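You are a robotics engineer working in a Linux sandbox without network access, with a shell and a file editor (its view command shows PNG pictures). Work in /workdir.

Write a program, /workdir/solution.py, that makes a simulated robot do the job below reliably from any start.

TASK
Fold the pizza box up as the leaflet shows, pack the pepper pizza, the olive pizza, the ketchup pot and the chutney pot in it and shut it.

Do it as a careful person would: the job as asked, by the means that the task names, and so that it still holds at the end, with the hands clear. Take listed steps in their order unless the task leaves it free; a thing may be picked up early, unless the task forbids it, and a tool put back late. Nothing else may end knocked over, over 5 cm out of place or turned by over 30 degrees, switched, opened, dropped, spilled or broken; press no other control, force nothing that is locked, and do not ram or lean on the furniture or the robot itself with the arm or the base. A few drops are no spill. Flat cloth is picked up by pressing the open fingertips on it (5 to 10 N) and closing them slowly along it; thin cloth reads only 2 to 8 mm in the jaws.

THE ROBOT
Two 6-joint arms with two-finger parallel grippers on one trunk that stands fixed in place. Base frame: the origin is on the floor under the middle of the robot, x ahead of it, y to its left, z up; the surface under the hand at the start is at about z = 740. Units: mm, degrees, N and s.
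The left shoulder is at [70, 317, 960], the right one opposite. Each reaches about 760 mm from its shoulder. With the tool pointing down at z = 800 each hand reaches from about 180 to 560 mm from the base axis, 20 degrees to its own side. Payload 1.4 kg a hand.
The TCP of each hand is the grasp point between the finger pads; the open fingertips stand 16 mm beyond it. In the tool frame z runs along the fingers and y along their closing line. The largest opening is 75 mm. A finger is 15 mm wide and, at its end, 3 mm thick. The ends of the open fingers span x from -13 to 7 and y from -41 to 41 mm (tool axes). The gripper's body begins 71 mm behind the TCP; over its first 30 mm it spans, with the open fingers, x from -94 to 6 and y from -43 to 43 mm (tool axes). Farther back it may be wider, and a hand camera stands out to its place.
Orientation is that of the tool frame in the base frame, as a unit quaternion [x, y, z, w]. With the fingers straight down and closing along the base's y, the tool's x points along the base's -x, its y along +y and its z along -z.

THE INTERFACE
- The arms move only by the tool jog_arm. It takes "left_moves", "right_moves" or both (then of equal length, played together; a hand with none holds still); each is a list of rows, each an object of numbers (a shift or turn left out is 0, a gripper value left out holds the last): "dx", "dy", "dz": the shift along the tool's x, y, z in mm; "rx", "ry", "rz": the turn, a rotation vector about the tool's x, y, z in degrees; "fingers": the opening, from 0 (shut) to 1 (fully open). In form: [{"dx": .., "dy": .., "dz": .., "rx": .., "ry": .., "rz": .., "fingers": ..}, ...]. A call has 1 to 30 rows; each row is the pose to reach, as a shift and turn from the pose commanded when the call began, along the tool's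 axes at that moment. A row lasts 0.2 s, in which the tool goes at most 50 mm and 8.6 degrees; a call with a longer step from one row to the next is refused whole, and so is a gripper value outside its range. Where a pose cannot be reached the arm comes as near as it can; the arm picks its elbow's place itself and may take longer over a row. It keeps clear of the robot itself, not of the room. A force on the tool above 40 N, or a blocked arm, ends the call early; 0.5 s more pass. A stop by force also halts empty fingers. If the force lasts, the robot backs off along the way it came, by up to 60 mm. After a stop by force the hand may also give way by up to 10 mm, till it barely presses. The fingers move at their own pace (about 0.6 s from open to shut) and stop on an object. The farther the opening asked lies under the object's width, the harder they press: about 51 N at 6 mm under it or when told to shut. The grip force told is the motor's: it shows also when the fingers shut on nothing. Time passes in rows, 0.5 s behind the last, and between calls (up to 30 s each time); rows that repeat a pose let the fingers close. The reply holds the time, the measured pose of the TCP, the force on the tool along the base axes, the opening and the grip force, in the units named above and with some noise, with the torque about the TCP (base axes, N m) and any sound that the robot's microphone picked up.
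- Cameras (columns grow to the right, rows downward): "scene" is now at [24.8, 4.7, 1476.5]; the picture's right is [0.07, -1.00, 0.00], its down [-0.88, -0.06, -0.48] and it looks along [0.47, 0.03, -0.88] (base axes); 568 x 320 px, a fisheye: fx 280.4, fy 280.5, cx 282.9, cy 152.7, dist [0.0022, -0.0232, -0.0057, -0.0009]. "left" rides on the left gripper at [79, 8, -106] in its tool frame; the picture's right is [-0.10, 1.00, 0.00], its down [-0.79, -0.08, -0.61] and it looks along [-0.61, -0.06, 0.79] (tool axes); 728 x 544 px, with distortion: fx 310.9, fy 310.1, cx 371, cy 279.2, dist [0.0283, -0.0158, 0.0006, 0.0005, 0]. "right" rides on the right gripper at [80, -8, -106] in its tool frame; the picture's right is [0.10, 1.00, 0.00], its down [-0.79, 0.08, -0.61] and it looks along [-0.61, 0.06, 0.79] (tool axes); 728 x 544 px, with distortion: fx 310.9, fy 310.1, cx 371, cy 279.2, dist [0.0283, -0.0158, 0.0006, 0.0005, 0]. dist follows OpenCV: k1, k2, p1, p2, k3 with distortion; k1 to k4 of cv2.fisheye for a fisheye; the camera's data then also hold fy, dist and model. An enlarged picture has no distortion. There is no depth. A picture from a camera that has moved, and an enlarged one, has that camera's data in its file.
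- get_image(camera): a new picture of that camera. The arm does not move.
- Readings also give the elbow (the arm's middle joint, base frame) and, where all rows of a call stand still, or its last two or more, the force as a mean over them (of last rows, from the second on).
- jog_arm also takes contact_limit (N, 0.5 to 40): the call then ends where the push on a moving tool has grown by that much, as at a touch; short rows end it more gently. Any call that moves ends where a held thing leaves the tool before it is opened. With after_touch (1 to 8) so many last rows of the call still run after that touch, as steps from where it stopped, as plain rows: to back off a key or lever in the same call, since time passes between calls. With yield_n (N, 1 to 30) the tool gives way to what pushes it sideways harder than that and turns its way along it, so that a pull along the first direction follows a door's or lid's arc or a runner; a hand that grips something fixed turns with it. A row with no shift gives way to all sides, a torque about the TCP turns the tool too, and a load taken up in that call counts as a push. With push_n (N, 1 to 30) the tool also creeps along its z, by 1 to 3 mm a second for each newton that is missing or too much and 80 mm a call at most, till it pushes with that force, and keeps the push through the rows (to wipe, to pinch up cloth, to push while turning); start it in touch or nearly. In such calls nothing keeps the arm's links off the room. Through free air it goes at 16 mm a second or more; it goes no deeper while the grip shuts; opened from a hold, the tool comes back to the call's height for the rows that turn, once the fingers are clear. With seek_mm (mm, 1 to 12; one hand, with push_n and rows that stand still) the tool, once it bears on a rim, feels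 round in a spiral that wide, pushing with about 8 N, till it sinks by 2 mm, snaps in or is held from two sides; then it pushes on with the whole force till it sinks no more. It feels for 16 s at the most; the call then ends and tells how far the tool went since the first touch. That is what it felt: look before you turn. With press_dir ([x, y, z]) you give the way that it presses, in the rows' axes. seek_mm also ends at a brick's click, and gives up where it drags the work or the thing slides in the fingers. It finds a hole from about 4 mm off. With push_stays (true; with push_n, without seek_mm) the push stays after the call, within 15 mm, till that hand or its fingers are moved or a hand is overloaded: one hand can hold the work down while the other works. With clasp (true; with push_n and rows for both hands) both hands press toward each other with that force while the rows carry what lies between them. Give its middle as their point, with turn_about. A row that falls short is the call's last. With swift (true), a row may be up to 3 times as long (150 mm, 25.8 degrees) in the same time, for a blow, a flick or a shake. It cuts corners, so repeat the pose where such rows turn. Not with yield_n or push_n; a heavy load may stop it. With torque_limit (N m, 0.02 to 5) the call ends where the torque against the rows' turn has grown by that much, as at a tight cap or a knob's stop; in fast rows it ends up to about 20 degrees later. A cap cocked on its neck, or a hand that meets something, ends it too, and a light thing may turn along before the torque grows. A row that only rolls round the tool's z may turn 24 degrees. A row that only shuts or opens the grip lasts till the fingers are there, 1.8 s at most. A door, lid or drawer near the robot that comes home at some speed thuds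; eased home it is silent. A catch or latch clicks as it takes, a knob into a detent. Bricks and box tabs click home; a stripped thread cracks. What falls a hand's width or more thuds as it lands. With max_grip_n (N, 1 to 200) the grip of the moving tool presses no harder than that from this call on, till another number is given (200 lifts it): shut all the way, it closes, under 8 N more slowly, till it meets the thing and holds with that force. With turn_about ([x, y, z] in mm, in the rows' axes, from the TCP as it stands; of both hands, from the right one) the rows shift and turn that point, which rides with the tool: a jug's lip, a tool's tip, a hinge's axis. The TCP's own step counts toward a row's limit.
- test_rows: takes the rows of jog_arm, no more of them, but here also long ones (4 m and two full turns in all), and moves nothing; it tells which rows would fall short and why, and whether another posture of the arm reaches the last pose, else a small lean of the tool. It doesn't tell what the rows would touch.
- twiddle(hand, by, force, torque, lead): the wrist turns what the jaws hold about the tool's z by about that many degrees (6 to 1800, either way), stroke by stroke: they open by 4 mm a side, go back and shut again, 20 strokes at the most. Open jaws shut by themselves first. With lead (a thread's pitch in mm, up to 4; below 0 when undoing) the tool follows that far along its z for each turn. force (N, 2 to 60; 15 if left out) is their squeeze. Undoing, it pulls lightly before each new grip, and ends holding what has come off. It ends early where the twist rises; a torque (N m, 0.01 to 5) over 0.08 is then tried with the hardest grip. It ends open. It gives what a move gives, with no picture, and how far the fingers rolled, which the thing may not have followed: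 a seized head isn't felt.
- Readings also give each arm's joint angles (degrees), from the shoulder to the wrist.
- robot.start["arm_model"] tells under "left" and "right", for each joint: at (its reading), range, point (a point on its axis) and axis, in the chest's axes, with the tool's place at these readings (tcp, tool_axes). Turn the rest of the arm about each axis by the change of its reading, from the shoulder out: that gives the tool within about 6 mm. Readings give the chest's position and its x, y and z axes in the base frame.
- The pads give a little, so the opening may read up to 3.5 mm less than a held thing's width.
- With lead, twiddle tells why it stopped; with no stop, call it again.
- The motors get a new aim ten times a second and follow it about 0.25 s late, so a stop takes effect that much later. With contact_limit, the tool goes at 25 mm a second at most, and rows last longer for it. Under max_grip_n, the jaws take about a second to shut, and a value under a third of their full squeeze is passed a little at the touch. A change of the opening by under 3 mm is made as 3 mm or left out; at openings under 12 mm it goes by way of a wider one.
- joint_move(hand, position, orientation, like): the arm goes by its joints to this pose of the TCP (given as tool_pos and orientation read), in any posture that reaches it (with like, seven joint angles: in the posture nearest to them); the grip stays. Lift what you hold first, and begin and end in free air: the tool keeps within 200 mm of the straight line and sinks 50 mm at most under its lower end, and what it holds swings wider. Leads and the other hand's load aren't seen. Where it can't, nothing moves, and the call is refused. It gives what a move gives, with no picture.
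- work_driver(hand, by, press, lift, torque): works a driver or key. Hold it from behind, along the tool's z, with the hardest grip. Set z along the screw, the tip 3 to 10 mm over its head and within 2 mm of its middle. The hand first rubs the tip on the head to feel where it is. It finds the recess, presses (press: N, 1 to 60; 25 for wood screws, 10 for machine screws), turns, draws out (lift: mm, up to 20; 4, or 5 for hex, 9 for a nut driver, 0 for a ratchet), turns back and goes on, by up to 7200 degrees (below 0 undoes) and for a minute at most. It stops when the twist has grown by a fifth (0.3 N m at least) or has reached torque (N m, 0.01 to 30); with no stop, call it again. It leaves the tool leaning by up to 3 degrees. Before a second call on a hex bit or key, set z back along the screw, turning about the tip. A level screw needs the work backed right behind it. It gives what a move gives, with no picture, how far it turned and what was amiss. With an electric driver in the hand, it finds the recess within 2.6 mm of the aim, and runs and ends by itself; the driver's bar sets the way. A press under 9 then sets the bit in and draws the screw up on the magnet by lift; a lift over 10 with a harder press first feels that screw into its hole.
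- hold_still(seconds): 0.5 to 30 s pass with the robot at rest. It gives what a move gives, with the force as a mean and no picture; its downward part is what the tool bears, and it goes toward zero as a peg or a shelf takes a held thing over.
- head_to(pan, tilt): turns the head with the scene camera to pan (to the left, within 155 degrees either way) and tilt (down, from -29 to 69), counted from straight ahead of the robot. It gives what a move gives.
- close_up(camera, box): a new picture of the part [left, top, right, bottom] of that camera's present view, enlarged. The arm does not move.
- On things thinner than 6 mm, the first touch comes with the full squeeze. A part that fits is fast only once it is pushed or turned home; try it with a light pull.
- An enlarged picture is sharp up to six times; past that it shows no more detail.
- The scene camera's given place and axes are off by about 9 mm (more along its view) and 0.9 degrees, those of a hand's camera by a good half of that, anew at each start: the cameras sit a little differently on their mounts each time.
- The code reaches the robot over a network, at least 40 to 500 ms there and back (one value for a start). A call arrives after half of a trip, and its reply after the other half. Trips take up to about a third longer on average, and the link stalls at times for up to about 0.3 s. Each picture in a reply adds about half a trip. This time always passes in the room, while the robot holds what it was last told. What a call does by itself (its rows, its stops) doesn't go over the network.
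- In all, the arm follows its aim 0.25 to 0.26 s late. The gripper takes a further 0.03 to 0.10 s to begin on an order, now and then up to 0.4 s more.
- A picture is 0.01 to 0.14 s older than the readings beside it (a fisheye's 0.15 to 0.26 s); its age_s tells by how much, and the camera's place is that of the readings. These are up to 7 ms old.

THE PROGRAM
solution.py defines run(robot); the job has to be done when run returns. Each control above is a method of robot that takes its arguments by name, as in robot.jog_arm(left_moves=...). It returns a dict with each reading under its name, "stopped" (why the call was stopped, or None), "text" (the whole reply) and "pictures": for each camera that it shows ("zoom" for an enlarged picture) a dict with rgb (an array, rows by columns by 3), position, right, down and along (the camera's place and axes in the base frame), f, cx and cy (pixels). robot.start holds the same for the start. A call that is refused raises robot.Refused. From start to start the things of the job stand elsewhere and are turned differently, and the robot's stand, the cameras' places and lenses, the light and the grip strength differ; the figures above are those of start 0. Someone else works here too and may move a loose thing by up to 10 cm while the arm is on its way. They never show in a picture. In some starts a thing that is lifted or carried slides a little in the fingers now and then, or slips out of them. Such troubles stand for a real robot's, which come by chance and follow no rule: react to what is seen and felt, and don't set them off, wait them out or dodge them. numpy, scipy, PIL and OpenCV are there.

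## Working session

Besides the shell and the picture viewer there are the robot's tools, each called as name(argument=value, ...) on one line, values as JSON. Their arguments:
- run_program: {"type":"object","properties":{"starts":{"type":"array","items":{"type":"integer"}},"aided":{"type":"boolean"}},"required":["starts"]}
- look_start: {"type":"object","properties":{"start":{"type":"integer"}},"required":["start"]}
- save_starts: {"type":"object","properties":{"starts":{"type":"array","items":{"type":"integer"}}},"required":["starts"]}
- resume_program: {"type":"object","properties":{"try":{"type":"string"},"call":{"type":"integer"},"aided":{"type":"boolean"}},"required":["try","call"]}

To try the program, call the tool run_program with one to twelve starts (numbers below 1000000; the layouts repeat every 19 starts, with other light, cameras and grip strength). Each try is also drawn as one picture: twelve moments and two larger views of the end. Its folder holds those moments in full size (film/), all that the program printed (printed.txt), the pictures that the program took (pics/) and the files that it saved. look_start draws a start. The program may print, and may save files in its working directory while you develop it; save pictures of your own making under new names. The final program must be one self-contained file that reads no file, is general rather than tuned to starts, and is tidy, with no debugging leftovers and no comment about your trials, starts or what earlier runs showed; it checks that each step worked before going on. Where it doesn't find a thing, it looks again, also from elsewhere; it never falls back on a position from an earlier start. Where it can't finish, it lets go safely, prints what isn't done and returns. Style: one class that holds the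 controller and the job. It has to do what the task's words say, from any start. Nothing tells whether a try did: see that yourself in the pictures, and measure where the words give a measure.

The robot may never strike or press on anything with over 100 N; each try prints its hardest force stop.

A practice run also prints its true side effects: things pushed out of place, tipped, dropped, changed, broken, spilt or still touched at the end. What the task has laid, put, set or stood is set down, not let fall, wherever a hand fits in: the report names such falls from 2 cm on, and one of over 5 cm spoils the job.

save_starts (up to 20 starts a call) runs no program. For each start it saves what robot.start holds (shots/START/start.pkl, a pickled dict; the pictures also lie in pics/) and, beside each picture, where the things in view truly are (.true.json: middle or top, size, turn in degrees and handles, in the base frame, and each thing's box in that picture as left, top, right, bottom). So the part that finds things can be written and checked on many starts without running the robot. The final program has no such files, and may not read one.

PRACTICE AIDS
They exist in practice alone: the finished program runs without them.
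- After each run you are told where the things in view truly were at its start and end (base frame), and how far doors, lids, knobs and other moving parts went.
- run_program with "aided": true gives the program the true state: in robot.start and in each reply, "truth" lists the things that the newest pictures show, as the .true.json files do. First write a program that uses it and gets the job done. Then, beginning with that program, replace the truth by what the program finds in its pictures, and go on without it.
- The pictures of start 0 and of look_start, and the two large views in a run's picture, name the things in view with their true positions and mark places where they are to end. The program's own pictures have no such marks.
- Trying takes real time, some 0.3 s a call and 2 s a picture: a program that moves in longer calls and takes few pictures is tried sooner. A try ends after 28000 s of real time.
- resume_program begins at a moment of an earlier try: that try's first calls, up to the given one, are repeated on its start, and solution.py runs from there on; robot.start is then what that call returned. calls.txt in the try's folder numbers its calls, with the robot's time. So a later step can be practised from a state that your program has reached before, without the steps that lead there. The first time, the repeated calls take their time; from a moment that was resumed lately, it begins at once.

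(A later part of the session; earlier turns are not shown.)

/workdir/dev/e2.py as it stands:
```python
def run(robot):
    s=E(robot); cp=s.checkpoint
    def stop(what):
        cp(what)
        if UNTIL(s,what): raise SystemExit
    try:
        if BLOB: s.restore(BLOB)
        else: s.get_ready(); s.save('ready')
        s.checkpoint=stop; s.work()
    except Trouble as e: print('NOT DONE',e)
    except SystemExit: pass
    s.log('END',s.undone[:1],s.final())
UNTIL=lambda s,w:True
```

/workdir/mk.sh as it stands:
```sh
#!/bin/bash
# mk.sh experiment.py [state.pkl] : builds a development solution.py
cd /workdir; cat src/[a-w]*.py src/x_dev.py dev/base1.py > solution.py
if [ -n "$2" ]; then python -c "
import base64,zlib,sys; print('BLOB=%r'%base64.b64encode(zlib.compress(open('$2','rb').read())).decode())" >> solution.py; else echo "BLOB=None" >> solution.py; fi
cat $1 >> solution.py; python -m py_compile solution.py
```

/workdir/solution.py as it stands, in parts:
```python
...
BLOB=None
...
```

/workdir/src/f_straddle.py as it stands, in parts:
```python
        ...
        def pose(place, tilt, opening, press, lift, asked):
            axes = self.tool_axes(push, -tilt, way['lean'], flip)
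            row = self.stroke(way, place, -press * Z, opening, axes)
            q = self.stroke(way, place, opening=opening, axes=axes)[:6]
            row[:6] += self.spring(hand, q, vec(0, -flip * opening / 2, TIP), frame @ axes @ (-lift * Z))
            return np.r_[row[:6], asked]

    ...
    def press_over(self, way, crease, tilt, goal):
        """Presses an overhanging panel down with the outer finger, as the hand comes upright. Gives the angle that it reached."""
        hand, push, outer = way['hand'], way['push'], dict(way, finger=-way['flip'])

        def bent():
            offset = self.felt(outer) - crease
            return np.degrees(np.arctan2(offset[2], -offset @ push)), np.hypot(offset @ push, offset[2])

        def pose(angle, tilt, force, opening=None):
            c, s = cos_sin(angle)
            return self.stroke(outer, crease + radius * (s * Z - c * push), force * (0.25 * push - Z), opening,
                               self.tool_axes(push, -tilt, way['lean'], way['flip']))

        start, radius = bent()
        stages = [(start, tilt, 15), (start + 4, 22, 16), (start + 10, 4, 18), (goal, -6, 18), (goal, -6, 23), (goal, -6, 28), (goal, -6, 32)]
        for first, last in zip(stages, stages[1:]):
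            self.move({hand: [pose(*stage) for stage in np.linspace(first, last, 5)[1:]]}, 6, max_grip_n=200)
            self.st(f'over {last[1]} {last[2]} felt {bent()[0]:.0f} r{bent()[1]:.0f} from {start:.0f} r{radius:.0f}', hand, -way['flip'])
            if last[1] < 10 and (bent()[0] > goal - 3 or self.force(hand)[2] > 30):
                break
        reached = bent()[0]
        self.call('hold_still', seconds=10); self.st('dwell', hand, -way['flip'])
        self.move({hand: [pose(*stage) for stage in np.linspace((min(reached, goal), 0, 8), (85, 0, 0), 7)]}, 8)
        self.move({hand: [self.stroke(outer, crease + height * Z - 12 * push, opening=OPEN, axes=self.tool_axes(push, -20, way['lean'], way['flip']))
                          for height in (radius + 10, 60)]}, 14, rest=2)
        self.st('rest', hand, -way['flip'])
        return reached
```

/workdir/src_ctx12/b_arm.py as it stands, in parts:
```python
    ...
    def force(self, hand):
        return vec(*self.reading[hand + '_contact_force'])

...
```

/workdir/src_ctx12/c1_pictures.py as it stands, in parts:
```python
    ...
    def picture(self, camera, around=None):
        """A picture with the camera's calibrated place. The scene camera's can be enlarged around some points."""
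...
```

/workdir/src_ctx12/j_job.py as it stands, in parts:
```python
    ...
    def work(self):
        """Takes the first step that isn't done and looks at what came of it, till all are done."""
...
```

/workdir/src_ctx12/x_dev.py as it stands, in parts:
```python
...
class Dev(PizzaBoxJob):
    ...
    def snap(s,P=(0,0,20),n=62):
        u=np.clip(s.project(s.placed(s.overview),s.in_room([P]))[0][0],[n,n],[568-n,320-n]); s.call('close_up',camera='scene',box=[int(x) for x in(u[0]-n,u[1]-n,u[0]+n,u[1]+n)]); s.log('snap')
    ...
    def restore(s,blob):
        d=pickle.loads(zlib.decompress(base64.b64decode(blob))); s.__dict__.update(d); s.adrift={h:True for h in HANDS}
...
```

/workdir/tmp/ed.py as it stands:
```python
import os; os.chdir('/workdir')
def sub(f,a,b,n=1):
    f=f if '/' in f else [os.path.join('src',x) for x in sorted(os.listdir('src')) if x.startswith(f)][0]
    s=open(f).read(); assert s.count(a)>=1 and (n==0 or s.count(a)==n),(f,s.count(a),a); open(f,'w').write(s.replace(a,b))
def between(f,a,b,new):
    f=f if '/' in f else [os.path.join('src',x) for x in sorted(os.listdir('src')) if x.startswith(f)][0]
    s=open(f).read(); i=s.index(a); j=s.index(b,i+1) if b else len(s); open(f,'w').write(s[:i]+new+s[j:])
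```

resume_program(try="072_start10", call=302, aided=true)

```text
start 10: the program ran to its end; ended at 737 s after 21 calls; force stops 0; side effects: none; picture: runs/073_start10/film.png
truly, at the start (base frame, mm): pizza box middle [283.0, -199.0, 741.0], turned 177.0 degrees; pepper pizza middle [404.0, 98.0, 755.0], turned 107.0 degrees; pizza box inside top [283.0, -201.0, 743.0], turned 177.0 degrees; olive pizza middle [485.0, 126.0, 755.0], turned 111.0 degrees; ketchup pot middle [599.0, 125.0, 760.0], turned 109.0 degrees; chutney pot middle [575.0, 197.0, 760.0], turned 109.0 degrees; pizza box left side middle [409.0, -207.0, 741.0], turned to 0.0 degrees (shut 90.0, open 0.0); pizza box front wall middle [290.0, -78.0, 741.0], turned to -0.0 degrees (shut 90.0, open 0.0); pizza box left front ear middle [416.0, -85.0, 741.0], turned to -0.0 degrees (shut 90.0, open 0.0); serving tray middle [502.0, 132.0, 747.0], turned 109.0 degrees; pizza box back wall middle [276.0, -321.0, 741.0], turned to -0.0 degrees (shut 90.0, open 0.0); pizza box left back ear middle [402.0, -328.0, 741.0], turned to 0.0 degrees (shut 90.0, open 0.0); pizza box wall top middle [292.0, -50.0, 741.0], turned to -0.0 degrees (shut 90.0, open 0.0); pizza box inner wall middle [293.0, -22.0, 741.0], turned to 0.0 degrees (shut 90.0, open 0.0); pizza box lid middle [269.0, -437.0, 741.0], turned to 0.0 degrees (shut 90.0, open 0.0); pizza box left lid wing middle [385.0, -448.0, 741.0], turned to 0.0 degrees (shut 90.0, open 0.0)
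truly, at the end (base frame, mm): pizza box middle [407.0, -273.0, 742.0], turned 150.0 degrees; pepper pizza middle [404.0, 98.0, 755.0], turned 107.0 degrees; pizza box inside top [406.0, -275.0, 743.0], turned 150.0 degrees; olive pizza middle [485.0, 126.0, 755.0], turned 111.0 degrees; ketchup pot middle [599.0, 125.0, 760.0], turned 109.0 degrees; chutney pot middle [575.0, 197.0, 760.0], turned 109.0 degrees; pizza box right lid wing middle [185.0, -424.0, 742.0], turned to 0.0 degrees (shut 90.0, open 0.0); pizza box lid flap middle [231.0, -576.0, 742.0], turned to 0.0 degrees (shut 90.0, open 0.0); pizza box lid middle [287.0, -480.0, 741.0], turned to 0.0 degrees (shut 90.0, open 0.0); pizza box right back ear middle [256.0, -326.0, 766.0], turned to 0.0 degrees (shut 90.0, open 0.0); blue t-shirt middle [413.0, 549.0, 772.0], its own corners (two of the hem, then the upper outer ends) [[334.0, 545.0, 741.0], [406.0, 553.0, 741.0], [462.0, 451.0, 741.0], [358.0, 626.0, 741.0]], the middle of its top edge [497.0, 527.0, 745.0], 20% lying open; pizza box back wall middle [346.0, -379.0, 741.0], turned to -0.0 degrees (shut 90.0, open 0.0); pizza box left lid wing middle [386.0, -541.0, 742.0], turned to 0.0 degrees (shut 90.0, open 0.0); pizza box left back ear middle [439.0, -432.0, 766.0], turned to -7.3 degrees (shut 90.0, open 0.0); pizza box right side middle [317.0, -221.0, 767.0], turned to 83.9 degrees (shut 90.0, open 0.0)
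truly, parts that move: pizza box left side turns from 90 (shut) to 0 (open) degrees: 0 at the start, 0 to 144 on the way, 85.3 at the end; pizza box front wall turns from 90 (shut) to 0 (open) degrees: -0 at the start, -0 to 0.1 on the way, -0 at the end; pizza box left front ear turns from 90 (shut) to 0 (open) degrees: -0 at the start, -18.1 to -0 on the way, -3.6 at the end; pizza box back wall turns from 90 (shut) to 0 (open) degrees: -0 at the start, -0 to 0.3 on the way, -0 at the end; pizza box left back ear turns from 90 (shut) to 0 (open) degrees: 0 at the start, -18.4 to 0 on the way, -7.3 at the end; pizza box wall top turns from 90 (shut) to 0 (open) degrees: -0 at the start, -0 to -0 on the way, 0 at the end; pizza box inner wall turns from 90 (shut) to 0 (open) degrees: 0 at the start, 0 to 0 on the way, -0 at the end; pizza box lid turns from 90 (shut) to 0 (open) degrees: 0 at the start, -0.1 to 0.3 on the way, 0 at the end
```

```bash
cd /workdir; d=$(ls runs | tail -1); echo $d; tmp/g $d 0 9999 . 170 | tail -30
```

```text
073_start10
302 plan fold the right side 0.0 r{'lean': 0, 'flip': -1} box [369 -248.8 154.3]
310 squeeze12 a84 d47 h21 t25 w69 r [58.4 -60.5 2.1] F [-2.7 -3.2 22 ] w 59.6 g 0.0 RS=92 box[367 -250 154]
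311 to 105 t32 w55 r [57.1 -59.7 2.3] F [1 0.4 22.8] w 54.0 g 0.1 RS=104 box[367 -250 154]
312 to 128 t41 w38 r [57.2 -58.9 2.8] F [0.1 -1.6 21.3] w 35.5 g 0.1 RS=128 box[367 -250 154]
313 to 134 t41 w34 r [58.1 -59.6 2.8] F [1.5 -1 20.1] w 32.2 g 0.1 RS=133 box[367 -250 154]
314 over 22 16 felt 83 r34 from 135 r27 r [105.8 -57.4 38.4] F [3.8 -6.1 18.2] w 73.3 g 0.1 RS=84 box[374 -258 154]
315 over 4 18 felt 177 r46 from 135 r27 r [55.6 -72.2 6.9] F [-4.6 -4 -3.3] w 75.1 g 0.1 RS=85 box[407 -273 150]
316 dwell r [54.9 -72.8 6.3] F [-3.6 -3.6 -2.8] w 75.1 g 0.1 box[407 -273 150]
318 rest r [117.1 -56.2 63.2] F [-1 -0 -3.9] w 75.1 g 0.1 box[407 -273 150]
323 LOOKED fold the right side LS=85 LFE=-4 LBE=-7 RS=84 box[407 -273 150]
323 END ['fold the right side'] LS=85 LFE=-4 LBE=-7 RS=84 box[407 -273 150]
```

```bash
cd /workdir/tmp && cat > p2.py <<'E'
from ed import *
sub('f_', "def pose(angle, tilt, force, opening=None):", "def pose(angle, tilt, force):")
sub('f_', "force * (0.25 * push - Z), opening,\n", "force * (0.25 * push - Z), self.opening[hand],\n")
E
python p2.py; cd ..; ./mk.sh dev/e2.py runs/072_start10/state_302_fold_the_right_side.pkl
```

```text
(no output)
```

resume_program(try="072_start10", call=302, aided=true)

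```text
start 10: the program ran to its end; ended at 738 s after 23 calls; force stops 0; side effects: none; picture: runs/074_start10/film.png
truly, at the start (base frame, mm): pizza box middle [283.0, -199.0, 741.0], turned 177.0 degrees; pepper pizza middle [404.0, 98.0, 755.0], turned 107.0 degrees; pizza box inside top [283.0, -201.0, 743.0], turned 177.0 degrees; olive pizza middle [485.0, 126.0, 755.0], turned 111.0 degrees; ketchup pot middle [599.0, 125.0, 760.0], turned 109.0 degrees; chutney pot middle [575.0, 197.0, 760.0], turned 109.0 degrees; pizza box left side middle [409.0, -207.0, 741.0], turned to 0.0 degrees (shut 90.0, open 0.0); pizza box front wall middle [290.0, -78.0, 741.0], turned to -0.0 degrees (shut 90.0, open 0.0); pizza box left front ear middle [416.0, -85.0, 741.0], turned to -0.0 degrees (shut 90.0, open 0.0); serving tray middle [502.0, 132.0, 747.0], turned 109.0 degrees; pizza box back wall middle [276.0, -321.0, 741.0], turned to -0.0 degrees (shut 90.0, open 0.0); pizza box left back ear middle [402.0, -328.0, 741.0], turned to 0.0 degrees (shut 90.0, open 0.0); pizza box wall top middle [292.0, -50.0, 741.0], turned to -0.0 degrees (shut 90.0, open 0.0); pizza box inner wall middle [293.0, -22.0, 741.0], turned to 0.0 degrees (shut 90.0, open 0.0); pizza box lid middle [269.0, -437.0, 741.0], turned to 0.0 degrees (shut 90.0, open 0.0); pizza box left lid wing middle [385.0, -448.0, 741.0], turned to 0.0 degrees (shut 90.0, open 0.0)
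truly, at the end (base frame, mm): pizza box middle [376.0, -255.0, 742.0], turned 153.0 degrees; pepper pizza middle [404.0, 98.0, 755.0], turned 107.0 degrees; pizza box inside top [376.0, -256.0, 743.0], turned 153.0 degrees; olive pizza middle [485.0, 126.0, 755.0], turned 111.0 degrees; ketchup pot middle [599.0, 125.0, 760.0], turned 109.0 degrees; chutney pot middle [575.0, 197.0, 760.0], turned 109.0 degrees; pizza box right lid wing middle [163.0, -417.0, 742.0], turned to 0.0 degrees (shut 90.0, open 0.0); pizza box lid flap middle [218.0, -567.0, 741.0], turned to -0.0 degrees (shut 90.0, open 0.0); pizza box lid middle [269.0, -467.0, 741.0], turned to 0.0 degrees (shut 90.0, open 0.0); pizza box right back ear middle [222.0, -309.0, 767.0], turned to -25.1 degrees (shut 90.0, open 0.0); pizza box back wall middle [321.0, -363.0, 741.0], turned to -0.0 degrees (shut 90.0, open 0.0); pizza box left lid wing middle [371.0, -523.0, 742.0], turned to 0.0 degrees (shut 90.0, open 0.0); blue t-shirt middle [413.0, 549.0, 772.0], its own corners (two of the hem, then the upper outer ends) [[334.0, 545.0, 741.0], [406.0, 553.0, 741.0], [462.0, 451.0, 741.0], [358.0, 626.0, 741.0]], the middle of its top edge [497.0, 527.0, 745.0], 20% lying open; pizza box left back ear middle [417.0, -411.0, 766.0], turned to -7.3 degrees (shut 90.0, open 0.0); pizza box right side middle [286.0, -209.0, 767.0], turned to 91.6 degrees (shut 90.0, open 0.0)
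truly, parts that move: pizza box left side turns from 90 (shut) to 0 (open) degrees: 0 at the start, 0 to 85.5 on the way, 85.4 at the end; pizza box front wall turns from 90 (shut) to 0 (open) degrees: -0 at the start, -0 to -0 on the way, 0 at the end; pizza box left front ear turns from 90 (shut) to 0 (open) degrees: -0 at the start, -4.6 to -0 on the way, -4.6 at the end; pizza box back wall turns from 90 (shut) to 0 (open) degrees: -0 at the start, -0 to -0 on the way, -0 at the end; pizza box left back ear turns from 90 (shut) to 0 (open) degrees: 0 at the start, -7.3 to 0 on the way, -7.3 at the end; pizza box wall top turns from 90 (shut) to 0 (open) degrees: -0 at the start, -0 to -0 on the way, -0 at the end; pizza box inner wall turns from 90 (shut) to 0 (open) degrees: 0 at the start, 0 to 0 on the way, -0 at the end; pizza box lid turns from 90 (shut) to 0 (open) degrees: 0 at the start, 0 to 0 on the way, 0 at the end
```

```bash
cd /workdir; d=$(ls runs | tail -1); echo $d; tmp/g $d 0 9999 . 170 | tail -30
```

```text
074_start10
302 plan fold the right side 0.0 r{'lean': 0, 'flip': -1} box [369 -248.8 154.3]
310 squeeze12 a84 d47 h21 t25 w69 r [58.4 -60.5 2.1] F [-2.7 -3.2 22 ] w 59.6 g 0.0 RS=92 box[367 -250 154]
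311 to 105 t32 w55 r [57.1 -59.7 2.3] F [1 0.4 22.8] w 54.0 g 0.1 RS=104 box[367 -250 154]
312 to 128 t41 w38 r [57.1 -58.8 2.7] F [0.3 -1.5 21.4] w 35.5 g 0.1 RS=128 box[367 -250 154]
313 to 134 t41 w34 r [58 -59.3 2.8] F [0.9 -1.6 20.8] w 32.2 g 0.1 RS=133 box[367 -250 154]
314 over 22 16 felt 141 r23 from 135 r27 r [83.5 -58.5 19.4] F [-0.2 -3.4 7.8] w 33.3 g 4.2 RS=136 box[367 -250 154]
315 over 4 18 felt 144 r23 from 135 r27 r [83.1 -58.3 17.9] F [-0.2 -2.6 12.6] w 32.9 g 2.7 RS=138 RBE=-4 RFE=-4 box[367 -251 154]
316 over -6 18 felt 151 r22 from 135 r27 r [82.7 -56.7 15.2] F [3.2 -1.9 28.7] w 32.6 g 1.0 RS=142 RBE=-11 RFE=-11 box[367 -251 154]
317 over -6 23 felt 155 r22 from 135 r27 r [81.6 -57.3 13.8] F [6.7 0.3 30.7] w 32.9 g 1.8 RS=146 RBE=-20 RFE=-19 box[367 -251 154]
318 dwell r [79.4 -58 11.3] F [5.4 1.9 22.7] w 32.6 g 2.0 RS=155 RBE=-53 RFE=-53 box[367 -251 154]
320 rest r [115.5 -56.5 63.7] F [1.5 1.8 -1.8] w 74.7 g 0.1 RS=92 RBE=-25 RFE=-25 box[376 -255 153]
325 LOOKED fold the right side LS=85 LFE=-5 LBE=-7 RS=92 RBE=-25 RFE=-25 box[376 -255 153]
325 END ['fold the right side'] LS=85 LFE=-5 LBE=-7 RS=92 RBE=-25 RFE=-25 box[376 -255 153]
```

```bash
cd /workdir/tmp && cat > p2.py <<'E'
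from ed import *
sub('f_', "force * (0.25 * push - Z), self.opening[hand],\n", "8 * push * min(force / 15, 1) - force * Z, self.opening[hand],\n")
sub('f_', "stages = [(start, tilt, 15), (start + 4, 22, 16), (start + 10, 4, 18), (goal, -6, 18), (goal, -6, 23), (goal, -6, 28), (goal, -6, 32)]",
 "stages = [(start, tilt, 19), (start + 4, 22, 19), (start + 10, 4, 19), (goal, -6, 16), (goal, -6, 21), (goal, -6, 26), (goal, -6, 31)]")
sub('f_', "np.linspace((min(reached, goal), 0, 8), (85, 0, 0), 7)]}, 8)", "np.linspace((145, 0, 0), (65, 0, 0), 6)]}, 8)")
sub('f_', "crease + height * Z - 12 * push", "crease + height * Z - 18 * push")
sub('f_', "bent()[0] > goal - 3 or self.force(hand)[2] > 30", "bent()[0] > goal or self.force(hand)[2] > 28")
E
python p2.py; cd ..; ./mk.sh dev/e2.py runs/072_start10/state_302_fold_the_right_side.pkl
```

```text
(no output)
```

resume_program(try="072_start10", call=302, aided=true)

```text
start 10: the program ran to its end; ended at 739 s after 24 calls; force stops 0; side effects: none; picture: runs/075_start10/film.png
truly, at the start (base frame, mm): pizza box middle [283.0, -199.0, 741.0], turned 177.0 degrees; pepper pizza middle [404.0, 98.0, 755.0], turned 107.0 degrees; pizza box inside top [283.0, -201.0, 743.0], turned 177.0 degrees; olive pizza middle [485.0, 126.0, 755.0], turned 111.0 degrees; ketchup pot middle [599.0, 125.0, 760.0], turned 109.0 degrees; chutney pot middle [575.0, 197.0, 760.0], turned 109.0 degrees; pizza box left side middle [409.0, -207.0, 741.0], turned to 0.0 degrees (shut 90.0, open 0.0); pizza box front wall middle [290.0, -78.0, 741.0], turned to -0.0 degrees (shut 90.0, open 0.0); pizza box left front ear middle [416.0, -85.0, 741.0], turned to -0.0 degrees (shut 90.0, open 0.0); serving tray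 middle [502.0, 132.0, 747.0], turned 109.0 degrees; pizza box back wall middle [276.0, -321.0, 741.0], turned to -0.0 degrees (shut 90.0, open 0.0); pizza box left back ear middle [402.0, -328.0, 741.0], turned to 0.0 degrees (shut 90.0, open 0.0); pizza box wall top middle [292.0, -50.0, 741.0], turned to -0.0 degrees (shut 90.0, open 0.0); pizza box inner wall middle [293.0, -22.0, 741.0], turned to 0.0 degrees (shut 90.0, open 0.0); pizza box lid middle [269.0, -437.0, 741.0], turned to 0.0 degrees (shut 90.0, open 0.0); pizza box left lid wing middle [385.0, -448.0, 741.0], turned to 0.0 degrees (shut 90.0, open 0.0)
truly, at the end (base frame, mm): pizza box middle [379.0, -257.0, 742.0], turned 153.0 degrees; pepper pizza middle [404.0, 98.0, 755.0], turned 107.0 degrees; pizza box inside top [378.0, -259.0, 743.0], turned 153.0 degrees; olive pizza middle [485.0, 126.0, 755.0], turned 111.0 degrees; ketchup pot middle [599.0, 125.0, 760.0], turned 109.0 degrees; chutney pot middle [575.0, 197.0, 760.0], turned 109.0 degrees; pizza box right lid wing middle [165.0, -418.0, 742.0], turned to 0.0 degrees (shut 90.0, open 0.0); pizza box lid flap middle [218.0, -568.0, 741.0], turned to -0.0 degrees (shut 90.0, open 0.0); pizza box lid middle [270.0, -469.0, 741.0], turned to 0.0 degrees (shut 90.0, open 0.0); pizza box right back ear middle [225.0, -311.0, 767.0], turned to -25.3 degrees (shut 90.0, open 0.0); pizza box back wall middle [323.0, -365.0, 741.0], turned to -0.0 degrees (shut 90.0, open 0.0); pizza box left lid wing middle [372.0, -525.0, 742.0], turned to 0.0 degrees (shut 90.0, open 0.0); blue t-shirt middle [413.0, 549.0, 772.0], its own corners (two of the hem, then the upper outer ends) [[334.0, 545.0, 741.0], [406.0, 553.0, 741.0], [462.0, 451.0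, 741.0], [358.0, 626.0, 741.0]], the middle of its top edge [497.0, 527.0, 745.0], 20% lying open; pizza box left back ear middle [419.0, -414.0, 766.0], turned to -7.3 degrees (shut 90.0, open 0.0); pizza box right side middle [290.0, -211.0, 767.0], turned to 91.6 degrees (shut 90.0, open 0.0)
truly, parts that move: pizza box left side turns from 90 (shut) to 0 (open) degrees: 0 at the start, 0 to 85.5 on the way, 85.4 at the end; pizza box front wall turns from 90 (shut) to 0 (open) degrees: -0 at the start, -0 to -0 on the way, 0 at the end; pizza box left front ear turns from 90 (shut) to 0 (open) degrees: -0 at the start, -4.6 to -0 on the way, -4.6 at the end; pizza box back wall turns from 90 (shut) to 0 (open) degrees: -0 at the start, -0 to -0 on the way, -0 at the end; pizza box left back ear turns from 90 (shut) to 0 (open) degrees: 0 at the start, -7.3 to 0 on the way, -7.3 at the end; pizza box wall top turns from 90 (shut) to 0 (open) degrees: -0 at the start, -0 to -0 on the way, -0 at the end; pizza box inner wall turns from 90 (shut) to 0 (open) degrees: 0 at the start, 0 to 0 on the way, -0 at the end; pizza box lid turns from 90 (shut) to 0 (open) degrees: 0 at the start, 0 to 0 on the way, 0 at the end
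```

```bash
cd /workdir; d=$(ls runs | tail -1); echo $d; tmp/g $d 0 9999 . 170 | tail -12;  ./mk.sh dev/e2.py runs/072_start7/state_567_turn_in_the_right_front_ear.pkl
```

```text
075_start10
302 plan fold the right side 0.0 r{'lean': 0, 'flip': -1} box [369 -248.8 154.3]
312 squeeze12 a84 d47 h21 t25 w69 r [57.7 -61.7 2.1] F [2.4 1.8 21.3] w 59.6 g 0.0 RS=93 box[367 -250 154]
313 to 105 t32 w55 r [56.3 -60.4 2.2] F [1.6 0.1 22.9] w 53.6 g 0.1 RS=104 box[367 -250 154]
314 to 128 t41 w38 r [56.3 -60.1 2.7] F [0.2 -1.7 20.8] w 34.8 g 0.0 RS=130 box[367 -250 154]
315 to 134 t41 w34 r [57.1 -60.1 2.7] F [1.1 -1.1 21.9] w 31.4 g 0.0 RS=134 box[367 -250 154]
316 over 22 19 felt 147 r27 from 138 r28 r [78.7 -58.4 19.6] F [1.3 -4.3 10.3] w 32.6 g 4.8 RS=138 RBE=-3 RFE=-3 box[368 -252 154]
317 over 4 19 felt 149 r27 from 138 r28 r [78 -59.1 18.5] F [2.9 -2.6 16.8] w 32.6 g 3.4 RS=141 RBE=-8 RFE=-8 box[368 -252 154]
318 over -6 16 felt 155 r27 from 138 r28 r [77.1 -58.2 16.2] F [5.7 -4 28.4] w 32.2 g 2.4 RS=145 RBE=-16 RFE=-16 box[368 -252 154]
319 dwell r [74.4 -58.8 12.7] F [5.5 0.2 16.6] w 32.2 g 1.9 RS=155 RBE=-53 RFE=-53 box[368 -252 154]
321 rest r [120.2 -57.7 62.6] F [-0.8 -1.2 -3.5] w 75.1 g 0.1 RS=92 RBE=-25 RFE=-25 box[379 -257 153]
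326 LOOKED fold the right side LS=85 LFE=-5 LBE=-7 RS=92 RBE=-25 RFE=-25 box[379 -257 153]
326 END ['fold the right side'] LS=85 LFE=-5 LBE=-7 RS=92 RBE=-25 RFE=-25 box[379 -257 153]
```

resume_program(try="072_start7", call=567, aided=true)

```text
start 7: the program ran to its end; ended at 1424 s after 57 calls; force stops 1, the hardest at 54 N; side effects: none; picture: runs/076_start7/film.png
truly, at the start (base frame, mm): pizza box middle [432.0, -180.0, 741.0], turned 141.0 degrees; pepper pizza middle [371.0, 109.0, 755.0], turned 155.0 degrees; pizza box inside top [431.0, -182.0, 743.0], turned 141.0 degrees; olive pizza middle [405.0, 188.0, 755.0], turned 159.0 degrees; ketchup pot middle [482.0, 272.0, 760.0], turned 157.0 degrees; chutney pot middle [412.0, 302.0, 760.0], turned 157.0 degrees; pizza box right side middle [333.0, -101.0, 741.0], turned to 0.0 degrees (shut 90.0, open 0.0); pizza box right back ear middle [258.0, -196.0, 741.0], turned to 0.0 degrees (shut 90.0, open 0.0); pizza box right front ear middle [410.0, -6.0, 741.0], turned to 0.0 degrees (shut 90.0, open 0.0); pizza box back wall middle [356.0, -275.0, 741.0], turned to -0.0 degrees (shut 90.0, open 0.0); pizza box front wall middle [508.0, -85.0, 741.0], turned to -0.0 degrees (shut 90.0, open 0.0); pizza box wall top middle [526.0, -63.0, 741.0], turned to -0.0 degrees (shut 90.0, open 0.0); pizza box right lid wing middle [190.0, -296.0, 741.0], turned to 0.0 degrees (shut 90.0, open 0.0); pizza box inner wall middle [544.0, -42.0, 741.0], turned to -0.0 degrees (shut 90.0, open 0.0); pizza box lid middle [283.0, -366.0, 741.0], turned to -0.0 degrees (shut 90.0, open 0.0); pizza box left side middle [531.0, -260.0, 741.0], turned to 0.0 degrees (shut 90.0, open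 0.0)
truly, at the end (base frame, mm): pizza box middle [446.0, -210.0, 742.0], turned 153.0 degrees; pepper pizza middle [371.0, 109.0, 755.0], turned 155.0 degrees; pizza box inside top [445.0, -211.0, 743.0], turned 153.0 degrees; olive pizza middle [405.0, 188.0, 755.0], turned 159.0 degrees; ketchup pot middle [482.0, 272.0, 760.0], turned 157.0 degrees; chutney pot middle [412.0, 302.0, 760.0], turned 157.0 degrees; pizza box lid flap middle [287.0, -522.0, 742.0], turned to 0.0 degrees (shut 90.0, open 0.0); pizza box right lid wing middle [232.0, -372.0, 742.0], turned to 0.0 degrees (shut 90.0, open 0.0); pizza box lid middle [338.0, -422.0, 742.0], turned to -0.0 degrees (shut 90.0, open 0.0); pizza box right back ear middle [295.0, -269.0, 766.0], turned to -9.9 degrees (shut 90.0, open 0.0); pizza box left lid wing middle [440.0, -478.0, 742.0], turned to 0.0 degrees (shut 90.0, open 0.0); pizza box back wall middle [391.0, -318.0, 742.0], turned to 0.0 degrees (shut 90.0, open 0.0)
truly, parts that move: pizza box right side turns from 90 (shut) to 0 (open) degrees: 0 at the start, 0 to 146.3 on the way, 87.6 at the end; pizza box right back ear turns from 90 (shut) to 0 (open) degrees: 0 at the start, -25.7 to 0.4 on the way, -9.9 at the end; pizza box right front ear turns from 90 (shut) to 0 (open) degrees: 0 at the start, -25.5 to 143.1 on the way, 85.5 at the end; pizza box back wall turns from 90 (shut) to 0 (open) degrees: -0 at the start, -0.1 to 1.3 on the way, 0 at the end; pizza box front wall turns from 90 (shut) to 0 (open) degrees: -0 at the start, -0 to 92.4 on the way, 52.3 at the end; pizza box wall top turns from 90 (shut) to 0 (open) degrees: -0 at the start, -0 to 91.4 on the way, 50.4 at the end; pizza box right lid wing turns from 90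 (shut) to 0 (open) degrees: 0 at the start, 0 to 0 on the way, 0 at the end; pizza box inner wall turns from 90 (shut) to 0 (open) degrees: -0 at the start, -0 to 14.4 on the way, 1.4 at the end
lock the front wall: the arm was stopped: stopped in row 2 (left hand): the force on the tool passed its limit at 54 N (the readings are from after the stop); the commanded pose is now the measured one
```

```bash
cd /workdir; d=$(ls runs | tail -1); echo $d; tmp/g $d 0 9999 'wall|tilted|over|pinch|eased|rest|top|heard|LOOKED|STOP' 140 | tail -26
```

```text
076_start7
567 place lock the front wall 2.32 2.27 [380.5 -230.8 190.4] box [440.5 -210.8 152.9]
567 plan lock the front wall 2.32 l{'x': 20, 'lean': -26, 'flip': -1} r{'spot': [0.0, 25.0, 3.0]} box [440.5 -210.8 152.9]
596 rest l [16.8 -190.9 117.9] F [-1.2 -0.6 -3.3] w 73.6 g 0.2 RFE=86 FW=34 WT=6 IW=1 LFE=79 box[446 -208 153]
601 wall l [18.1 -101.9 68.6] F [-4.1 -1.6 -1.6] w 14.0 g 0.0 RFE=89 FW=83 WT=8 LS=82 LFE=88 box[446 -208 153]
602 over 75 l [20.9 -87.8 71 ] F [6.2 -6.2 2.6] w 19.2 g 0.1 RFE=93 FW=91 WT=14 IW=5 LFE=91 box[446 -208 153]
603 over 60 l [22.1 -81.8 69.7] F [7.6 -9.1 7.8] w 26.4 g 0.0 RS=86 RFE=118 WT=21 IW=9 LFE=103 box[446 -208 153]
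604 over 45 l [22.1 -77.8 66.9] F [-1.5 -6.8 8.9] w 34.0 g 0.0 RFE=124 WT=33 LFE=105 box[446 -208 153]
605 over 30 l [21.8 -75 63.9] F [1.1 -6.4 9.6] w 42.0 g 0.3 FW=92 WT=44 box[446 -208 153]
606 over 15 l [21.3 -71.5 58.9] F [9.1 -6.8 8.4] w 46.0 g 0.1 WT=62 LFE=107 box[446 -208 153]
607 over 0 l [21.9 -70.4 56.3] F [10.7 -12.3 19.9] w 45.6 g 0.1 WT=64 box[446 -208 153]
608 over -20 l [23.3 -68.6 51.4] F [6.8 -12.5 29 ] w 41.2 g 0.0 RFE=119 WT=68 IW=12 LFE=109 box[446 -208 153]
609 over -35 l [23.9 -68.9 47.4] F [10.8 -11.4 30.6] w 37.6 g 0.1 RFE=112 WT=71 LS=85 box[446 -208 153]
610 over -50 l [25 -70.1 44.6] F [6.6 -9.8 33.4] w 32.4 g 0.1 WT=73 box[446 -208 153]
611 over -60 l [24.3 -71 41 ] F [12 -7.7 33.5] w 28.8 g 0.0 RS=90 WT=85 IW=9 LS=90 LFE=112 box[446 -208 153]
613 STOPPED  2 (left hand): the force on the tool passed its limit at 54 N (the readings are from after the stop)
624 LOOKED lock the front wall RS=88 RBE=-10 RFE=86 FW=52 WT=50 LS=91 LBE=-31 LFE=88 box[446 -210 153]
624 END ['lock the front wall'] RS=88 RBE=-10 RFE=86 FW=52 WT=50 LS=91 LBE=-31 LFE=88 box[446 -210 153]
```

```bash
cd /workdir && cat > dev/e3.py <<'E'
class E3(E):
    def st(s,tag,h,finger=0):
        super().st(tag,h,finger)
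        if tag in('over 60','over 15','over 0'):
            s.picture('left'); s.picture('right'); s.snap((0,-80,50),40)
        if tag=='over 0': raise SystemExit
def run(robot):
    s=E3(robot); s.restore(BLOB)
    try: s.work()
    except SystemExit: pass
E
./mk.sh dev/e3.py runs/072_start7/state_567_turn_in_the_right_front_ear.pkl; cat tmp/v.py; grep -n "^def " tmp/dbg.py
```

```text
from util import *
import sys,os
d=sorted(glob.glob('/workdir/runs/*'),key=os.path.getmtime)[-1] if sys.argv[1]=='-' else glob.glob(f'/workdir/runs/{int(sys.argv[1]):03d}_*')[0]
pat=sys.argv[2].split(','); cols=int(sys.argv[3]); w=int(sys.argv[4])
f=[x for x in sorted(glob.glob(d+'/pics/*.png')) if any(p in os.path.basename(x) for p in pat) and '000_' not in os.path.basename(x)]
if len(sys.argv)>5: f=eval('f['+sys.argv[5]+']')
print(d,len(f)); sheet(f,cols,w=w)
8:def loadstate(p,cls=None):
10:def top(j,boxes=(),arms=(),k=.32):
```

resume_program(try="072_start7", call=567, aided=true)

```text
start 7: the program ran to its end; ended at 1404 s after 54 calls; force stops 0; side effects: box is still touched; box inner is still touched; picture: runs/077_start7/film.png
truly, at the start (base frame, mm): pizza box middle [432.0, -180.0, 741.0], turned 141.0 degrees; pepper pizza middle [371.0, 109.0, 755.0], turned 155.0 degrees; pizza box inside top [431.0, -182.0, 743.0], turned 141.0 degrees; olive pizza middle [405.0, 188.0, 755.0], turned 159.0 degrees; ketchup pot middle [482.0, 272.0, 760.0], turned 157.0 degrees; chutney pot middle [412.0, 302.0, 760.0], turned 157.0 degrees; pizza box right side middle [333.0, -101.0, 741.0], turned to 0.0 degrees (shut 90.0, open 0.0); pizza box right back ear middle [258.0, -196.0, 741.0], turned to 0.0 degrees (shut 90.0, open 0.0); pizza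 box right front ear middle [410.0, -6.0, 741.0], turned to 0.0 degrees (shut 90.0, open 0.0); pizza box back wall middle [356.0, -275.0, 741.0], turned to -0.0 degrees (shut 90.0, open 0.0); pizza box front wall middle [508.0, -85.0, 741.0], turned to -0.0 degrees (shut 90.0, open 0.0); pizza box wall top middle [526.0, -63.0, 741.0], turned to -0.0 degrees (shut 90.0, open 0.0); pizza box right lid wing middle [190.0, -296.0, 741.0], turned to 0.0 degrees (shut 90.0, open 0.0); pizza box inner wall middle [544.0, -42.0, 741.0], turned to -0.0 degrees (shut 90.0, open 0.0); pizza box lid middle [283.0, -366.0, 741.0], turned to -0.0 degrees (shut 90.0, open 0.0); pizza box left side middle [531.0, -260.0, 741.0], turned to 0.0 degrees (shut 90.0, open 0.0)
truly, at the end (base frame, mm): pizza box middle [446.0, -208.0, 741.0], turned 153.0 degrees; pepper pizza middle [371.0, 109.0, 755.0], turned 155.0 degrees; pizza box inside top [445.0, -210.0, 743.0], turned 153.0 degrees; olive pizza middle [405.0, 188.0, 755.0], turned 159.0 degrees; pizza box wall top middle [487.0, -126.0, 793.0], turned to 63.7 degrees (shut 90.0, open 0.0); pizza box front wall middle [489.0, -123.0, 767.0], turned to 91.7 degrees (shut 90.0, open 0.0); pizza box inner wall middle [475.0, -151.0, 798.0], turned to 17.1 degrees (shut 90.0, open 0.0); pizza box right front ear middle [414.0, -101.0, 769.0], turned to 113.2 degrees (shut 90.0, open 0.0); pizza box back wall middle [391.0, -317.0, 741.0], turned to 0.0 degrees (shut 90.0, open 0.0); pizza box left side middle [539.0, -255.0, 767.0], turned to 83.9 degrees (shut 90.0, open 0.0); pizza box right side middle [353.0, -161.0, 767.0], turned to 85.3 degrees (shut 90.0, open 0.0); pizza box left front ear middle [552.0, -165.0, 769.0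], turned to 103.2 degrees (shut 90.0, open 0.0); pizza box right back ear middle [294.0, -267.0, 766.0], turned to -9.9 degrees (shut 90.0, open 0.0); pizza box left back ear middle [499.0, -366.0, 765.0], turned to -31.2 degrees (shut 90.0, open 0.0); pizza box lid middle [338.0, -421.0, 741.0], turned to -0.0 degrees (shut 90.0, open 0.0); pizza box left lid wing middle [441.0, -476.0, 742.0], turned to 0.0 degrees (shut 90.0, open 0.0)
truly, parts that move: pizza box right side turns from 90 (shut) to 0 (open) degrees: 0 at the start, 0 to 87.6 on the way, 85.3 at the end; pizza box right back ear turns from 90 (shut) to 0 (open) degrees: 0 at the start, -9.9 to 0 on the way, -9.9 at the end; pizza box right front ear turns from 90 (shut) to 0 (open) degrees: 0 at the start, 0 to 114.9 on the way, 113.2 at the end; pizza box back wall turns from 90 (shut) to 0 (open) degrees: -0 at the start, -0 to -0 on the way, 0 at the end; pizza box front wall turns from 90 (shut) to 0 (open) degrees: -0 at the start, -0 to 91.7 on the way, 91.7 at the end; pizza box wall top turns from 90 (shut) to 0 (open) degrees: -0 at the start, -0 to 63.7 on the way, 63.7 at the end; pizza box right lid wing turns from 90 (shut) to 0 (open) degrees: 0 at the start, 0 to 0 on the way, 0 at the end; pizza box inner wall turns from 90 (shut) to 0 (open) degrees: -0 at the start, -0.7 to 17.1 on the way, 17.1 at the end
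```

```bash
cd /workdir; d=$(ls runs | tail -1); echo $d; tmp/g $d 0 9999 'wall|tilted|over|pinch|eased|rest|top|heard|LOOKED|STOP' 140 | tail -7; ls runs/$d/pics/*.png | tail -9
```

```text
077_start7
606 wall l [18 -102.4 66.3] F [7 -4 0.9] w 14.0 g 0.2 RFE=88 FW=81 WT=14 LFE=88 box[446 -208 153]
607 over 75 l [22.4 -85.3 71.2] F [-4.6 -4.8 3.8] w 19.6 g 0.0 RFE=94 FW=91 WT=21 IW=5 LFE=92 box[446 -208 153]
608 over 60 l [23.3 -80.6 69.7] F [-4.3 -7.2 4.2] w 26.4 g 0.0 RS=86 RFE=105 WT=28 IW=8 LFE=97 box[446 -208 153]
612 over 45 l [23.4 -77.8 67.1] F [2.8 -6 8.9] w 34.4 g 0.3 RFE=110 WT=36 IW=10 LFE=100 box[446 -208 153]
613 over 30 l [22.8 -74.5 62.6] F [9.8 -5.5 9 ] w 42.4 g 0.6 RFE=114 WT=50 LFE=102 box[446 -208 153]
614 over 15 l [22.6 -71.7 59.4] F [6.7 -8.2 10.6] w 46.4 g 0.3 WT=59 IW=12 box[446 -208 153]
618 over 0 l [23.1 -70.1 55.7] F [10.5 -12.5 20.8] w 46.4 g 0.0 WT=62 IW=17 box[446 -208 153]
runs/077_start7/pics/662_left.png
runs/077_start7/pics/663_right.png
runs/077_start7/pics/664_zoom.png
runs/077_start7/pics/668_left.png
runs/077_start7/pics/669_right.png
runs/077_start7/pics/670_zoom.png
runs/077_start7/pics/672_left.png
runs/077_start7/pics/673_right.png
runs/077_start7/pics/674_zoom.png
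```

```bash
cd /workdir/tmp && python v.py 77 668_,669_,672_,673_ 2 728
```

```text
/workdir/runs/077_start7 4
```

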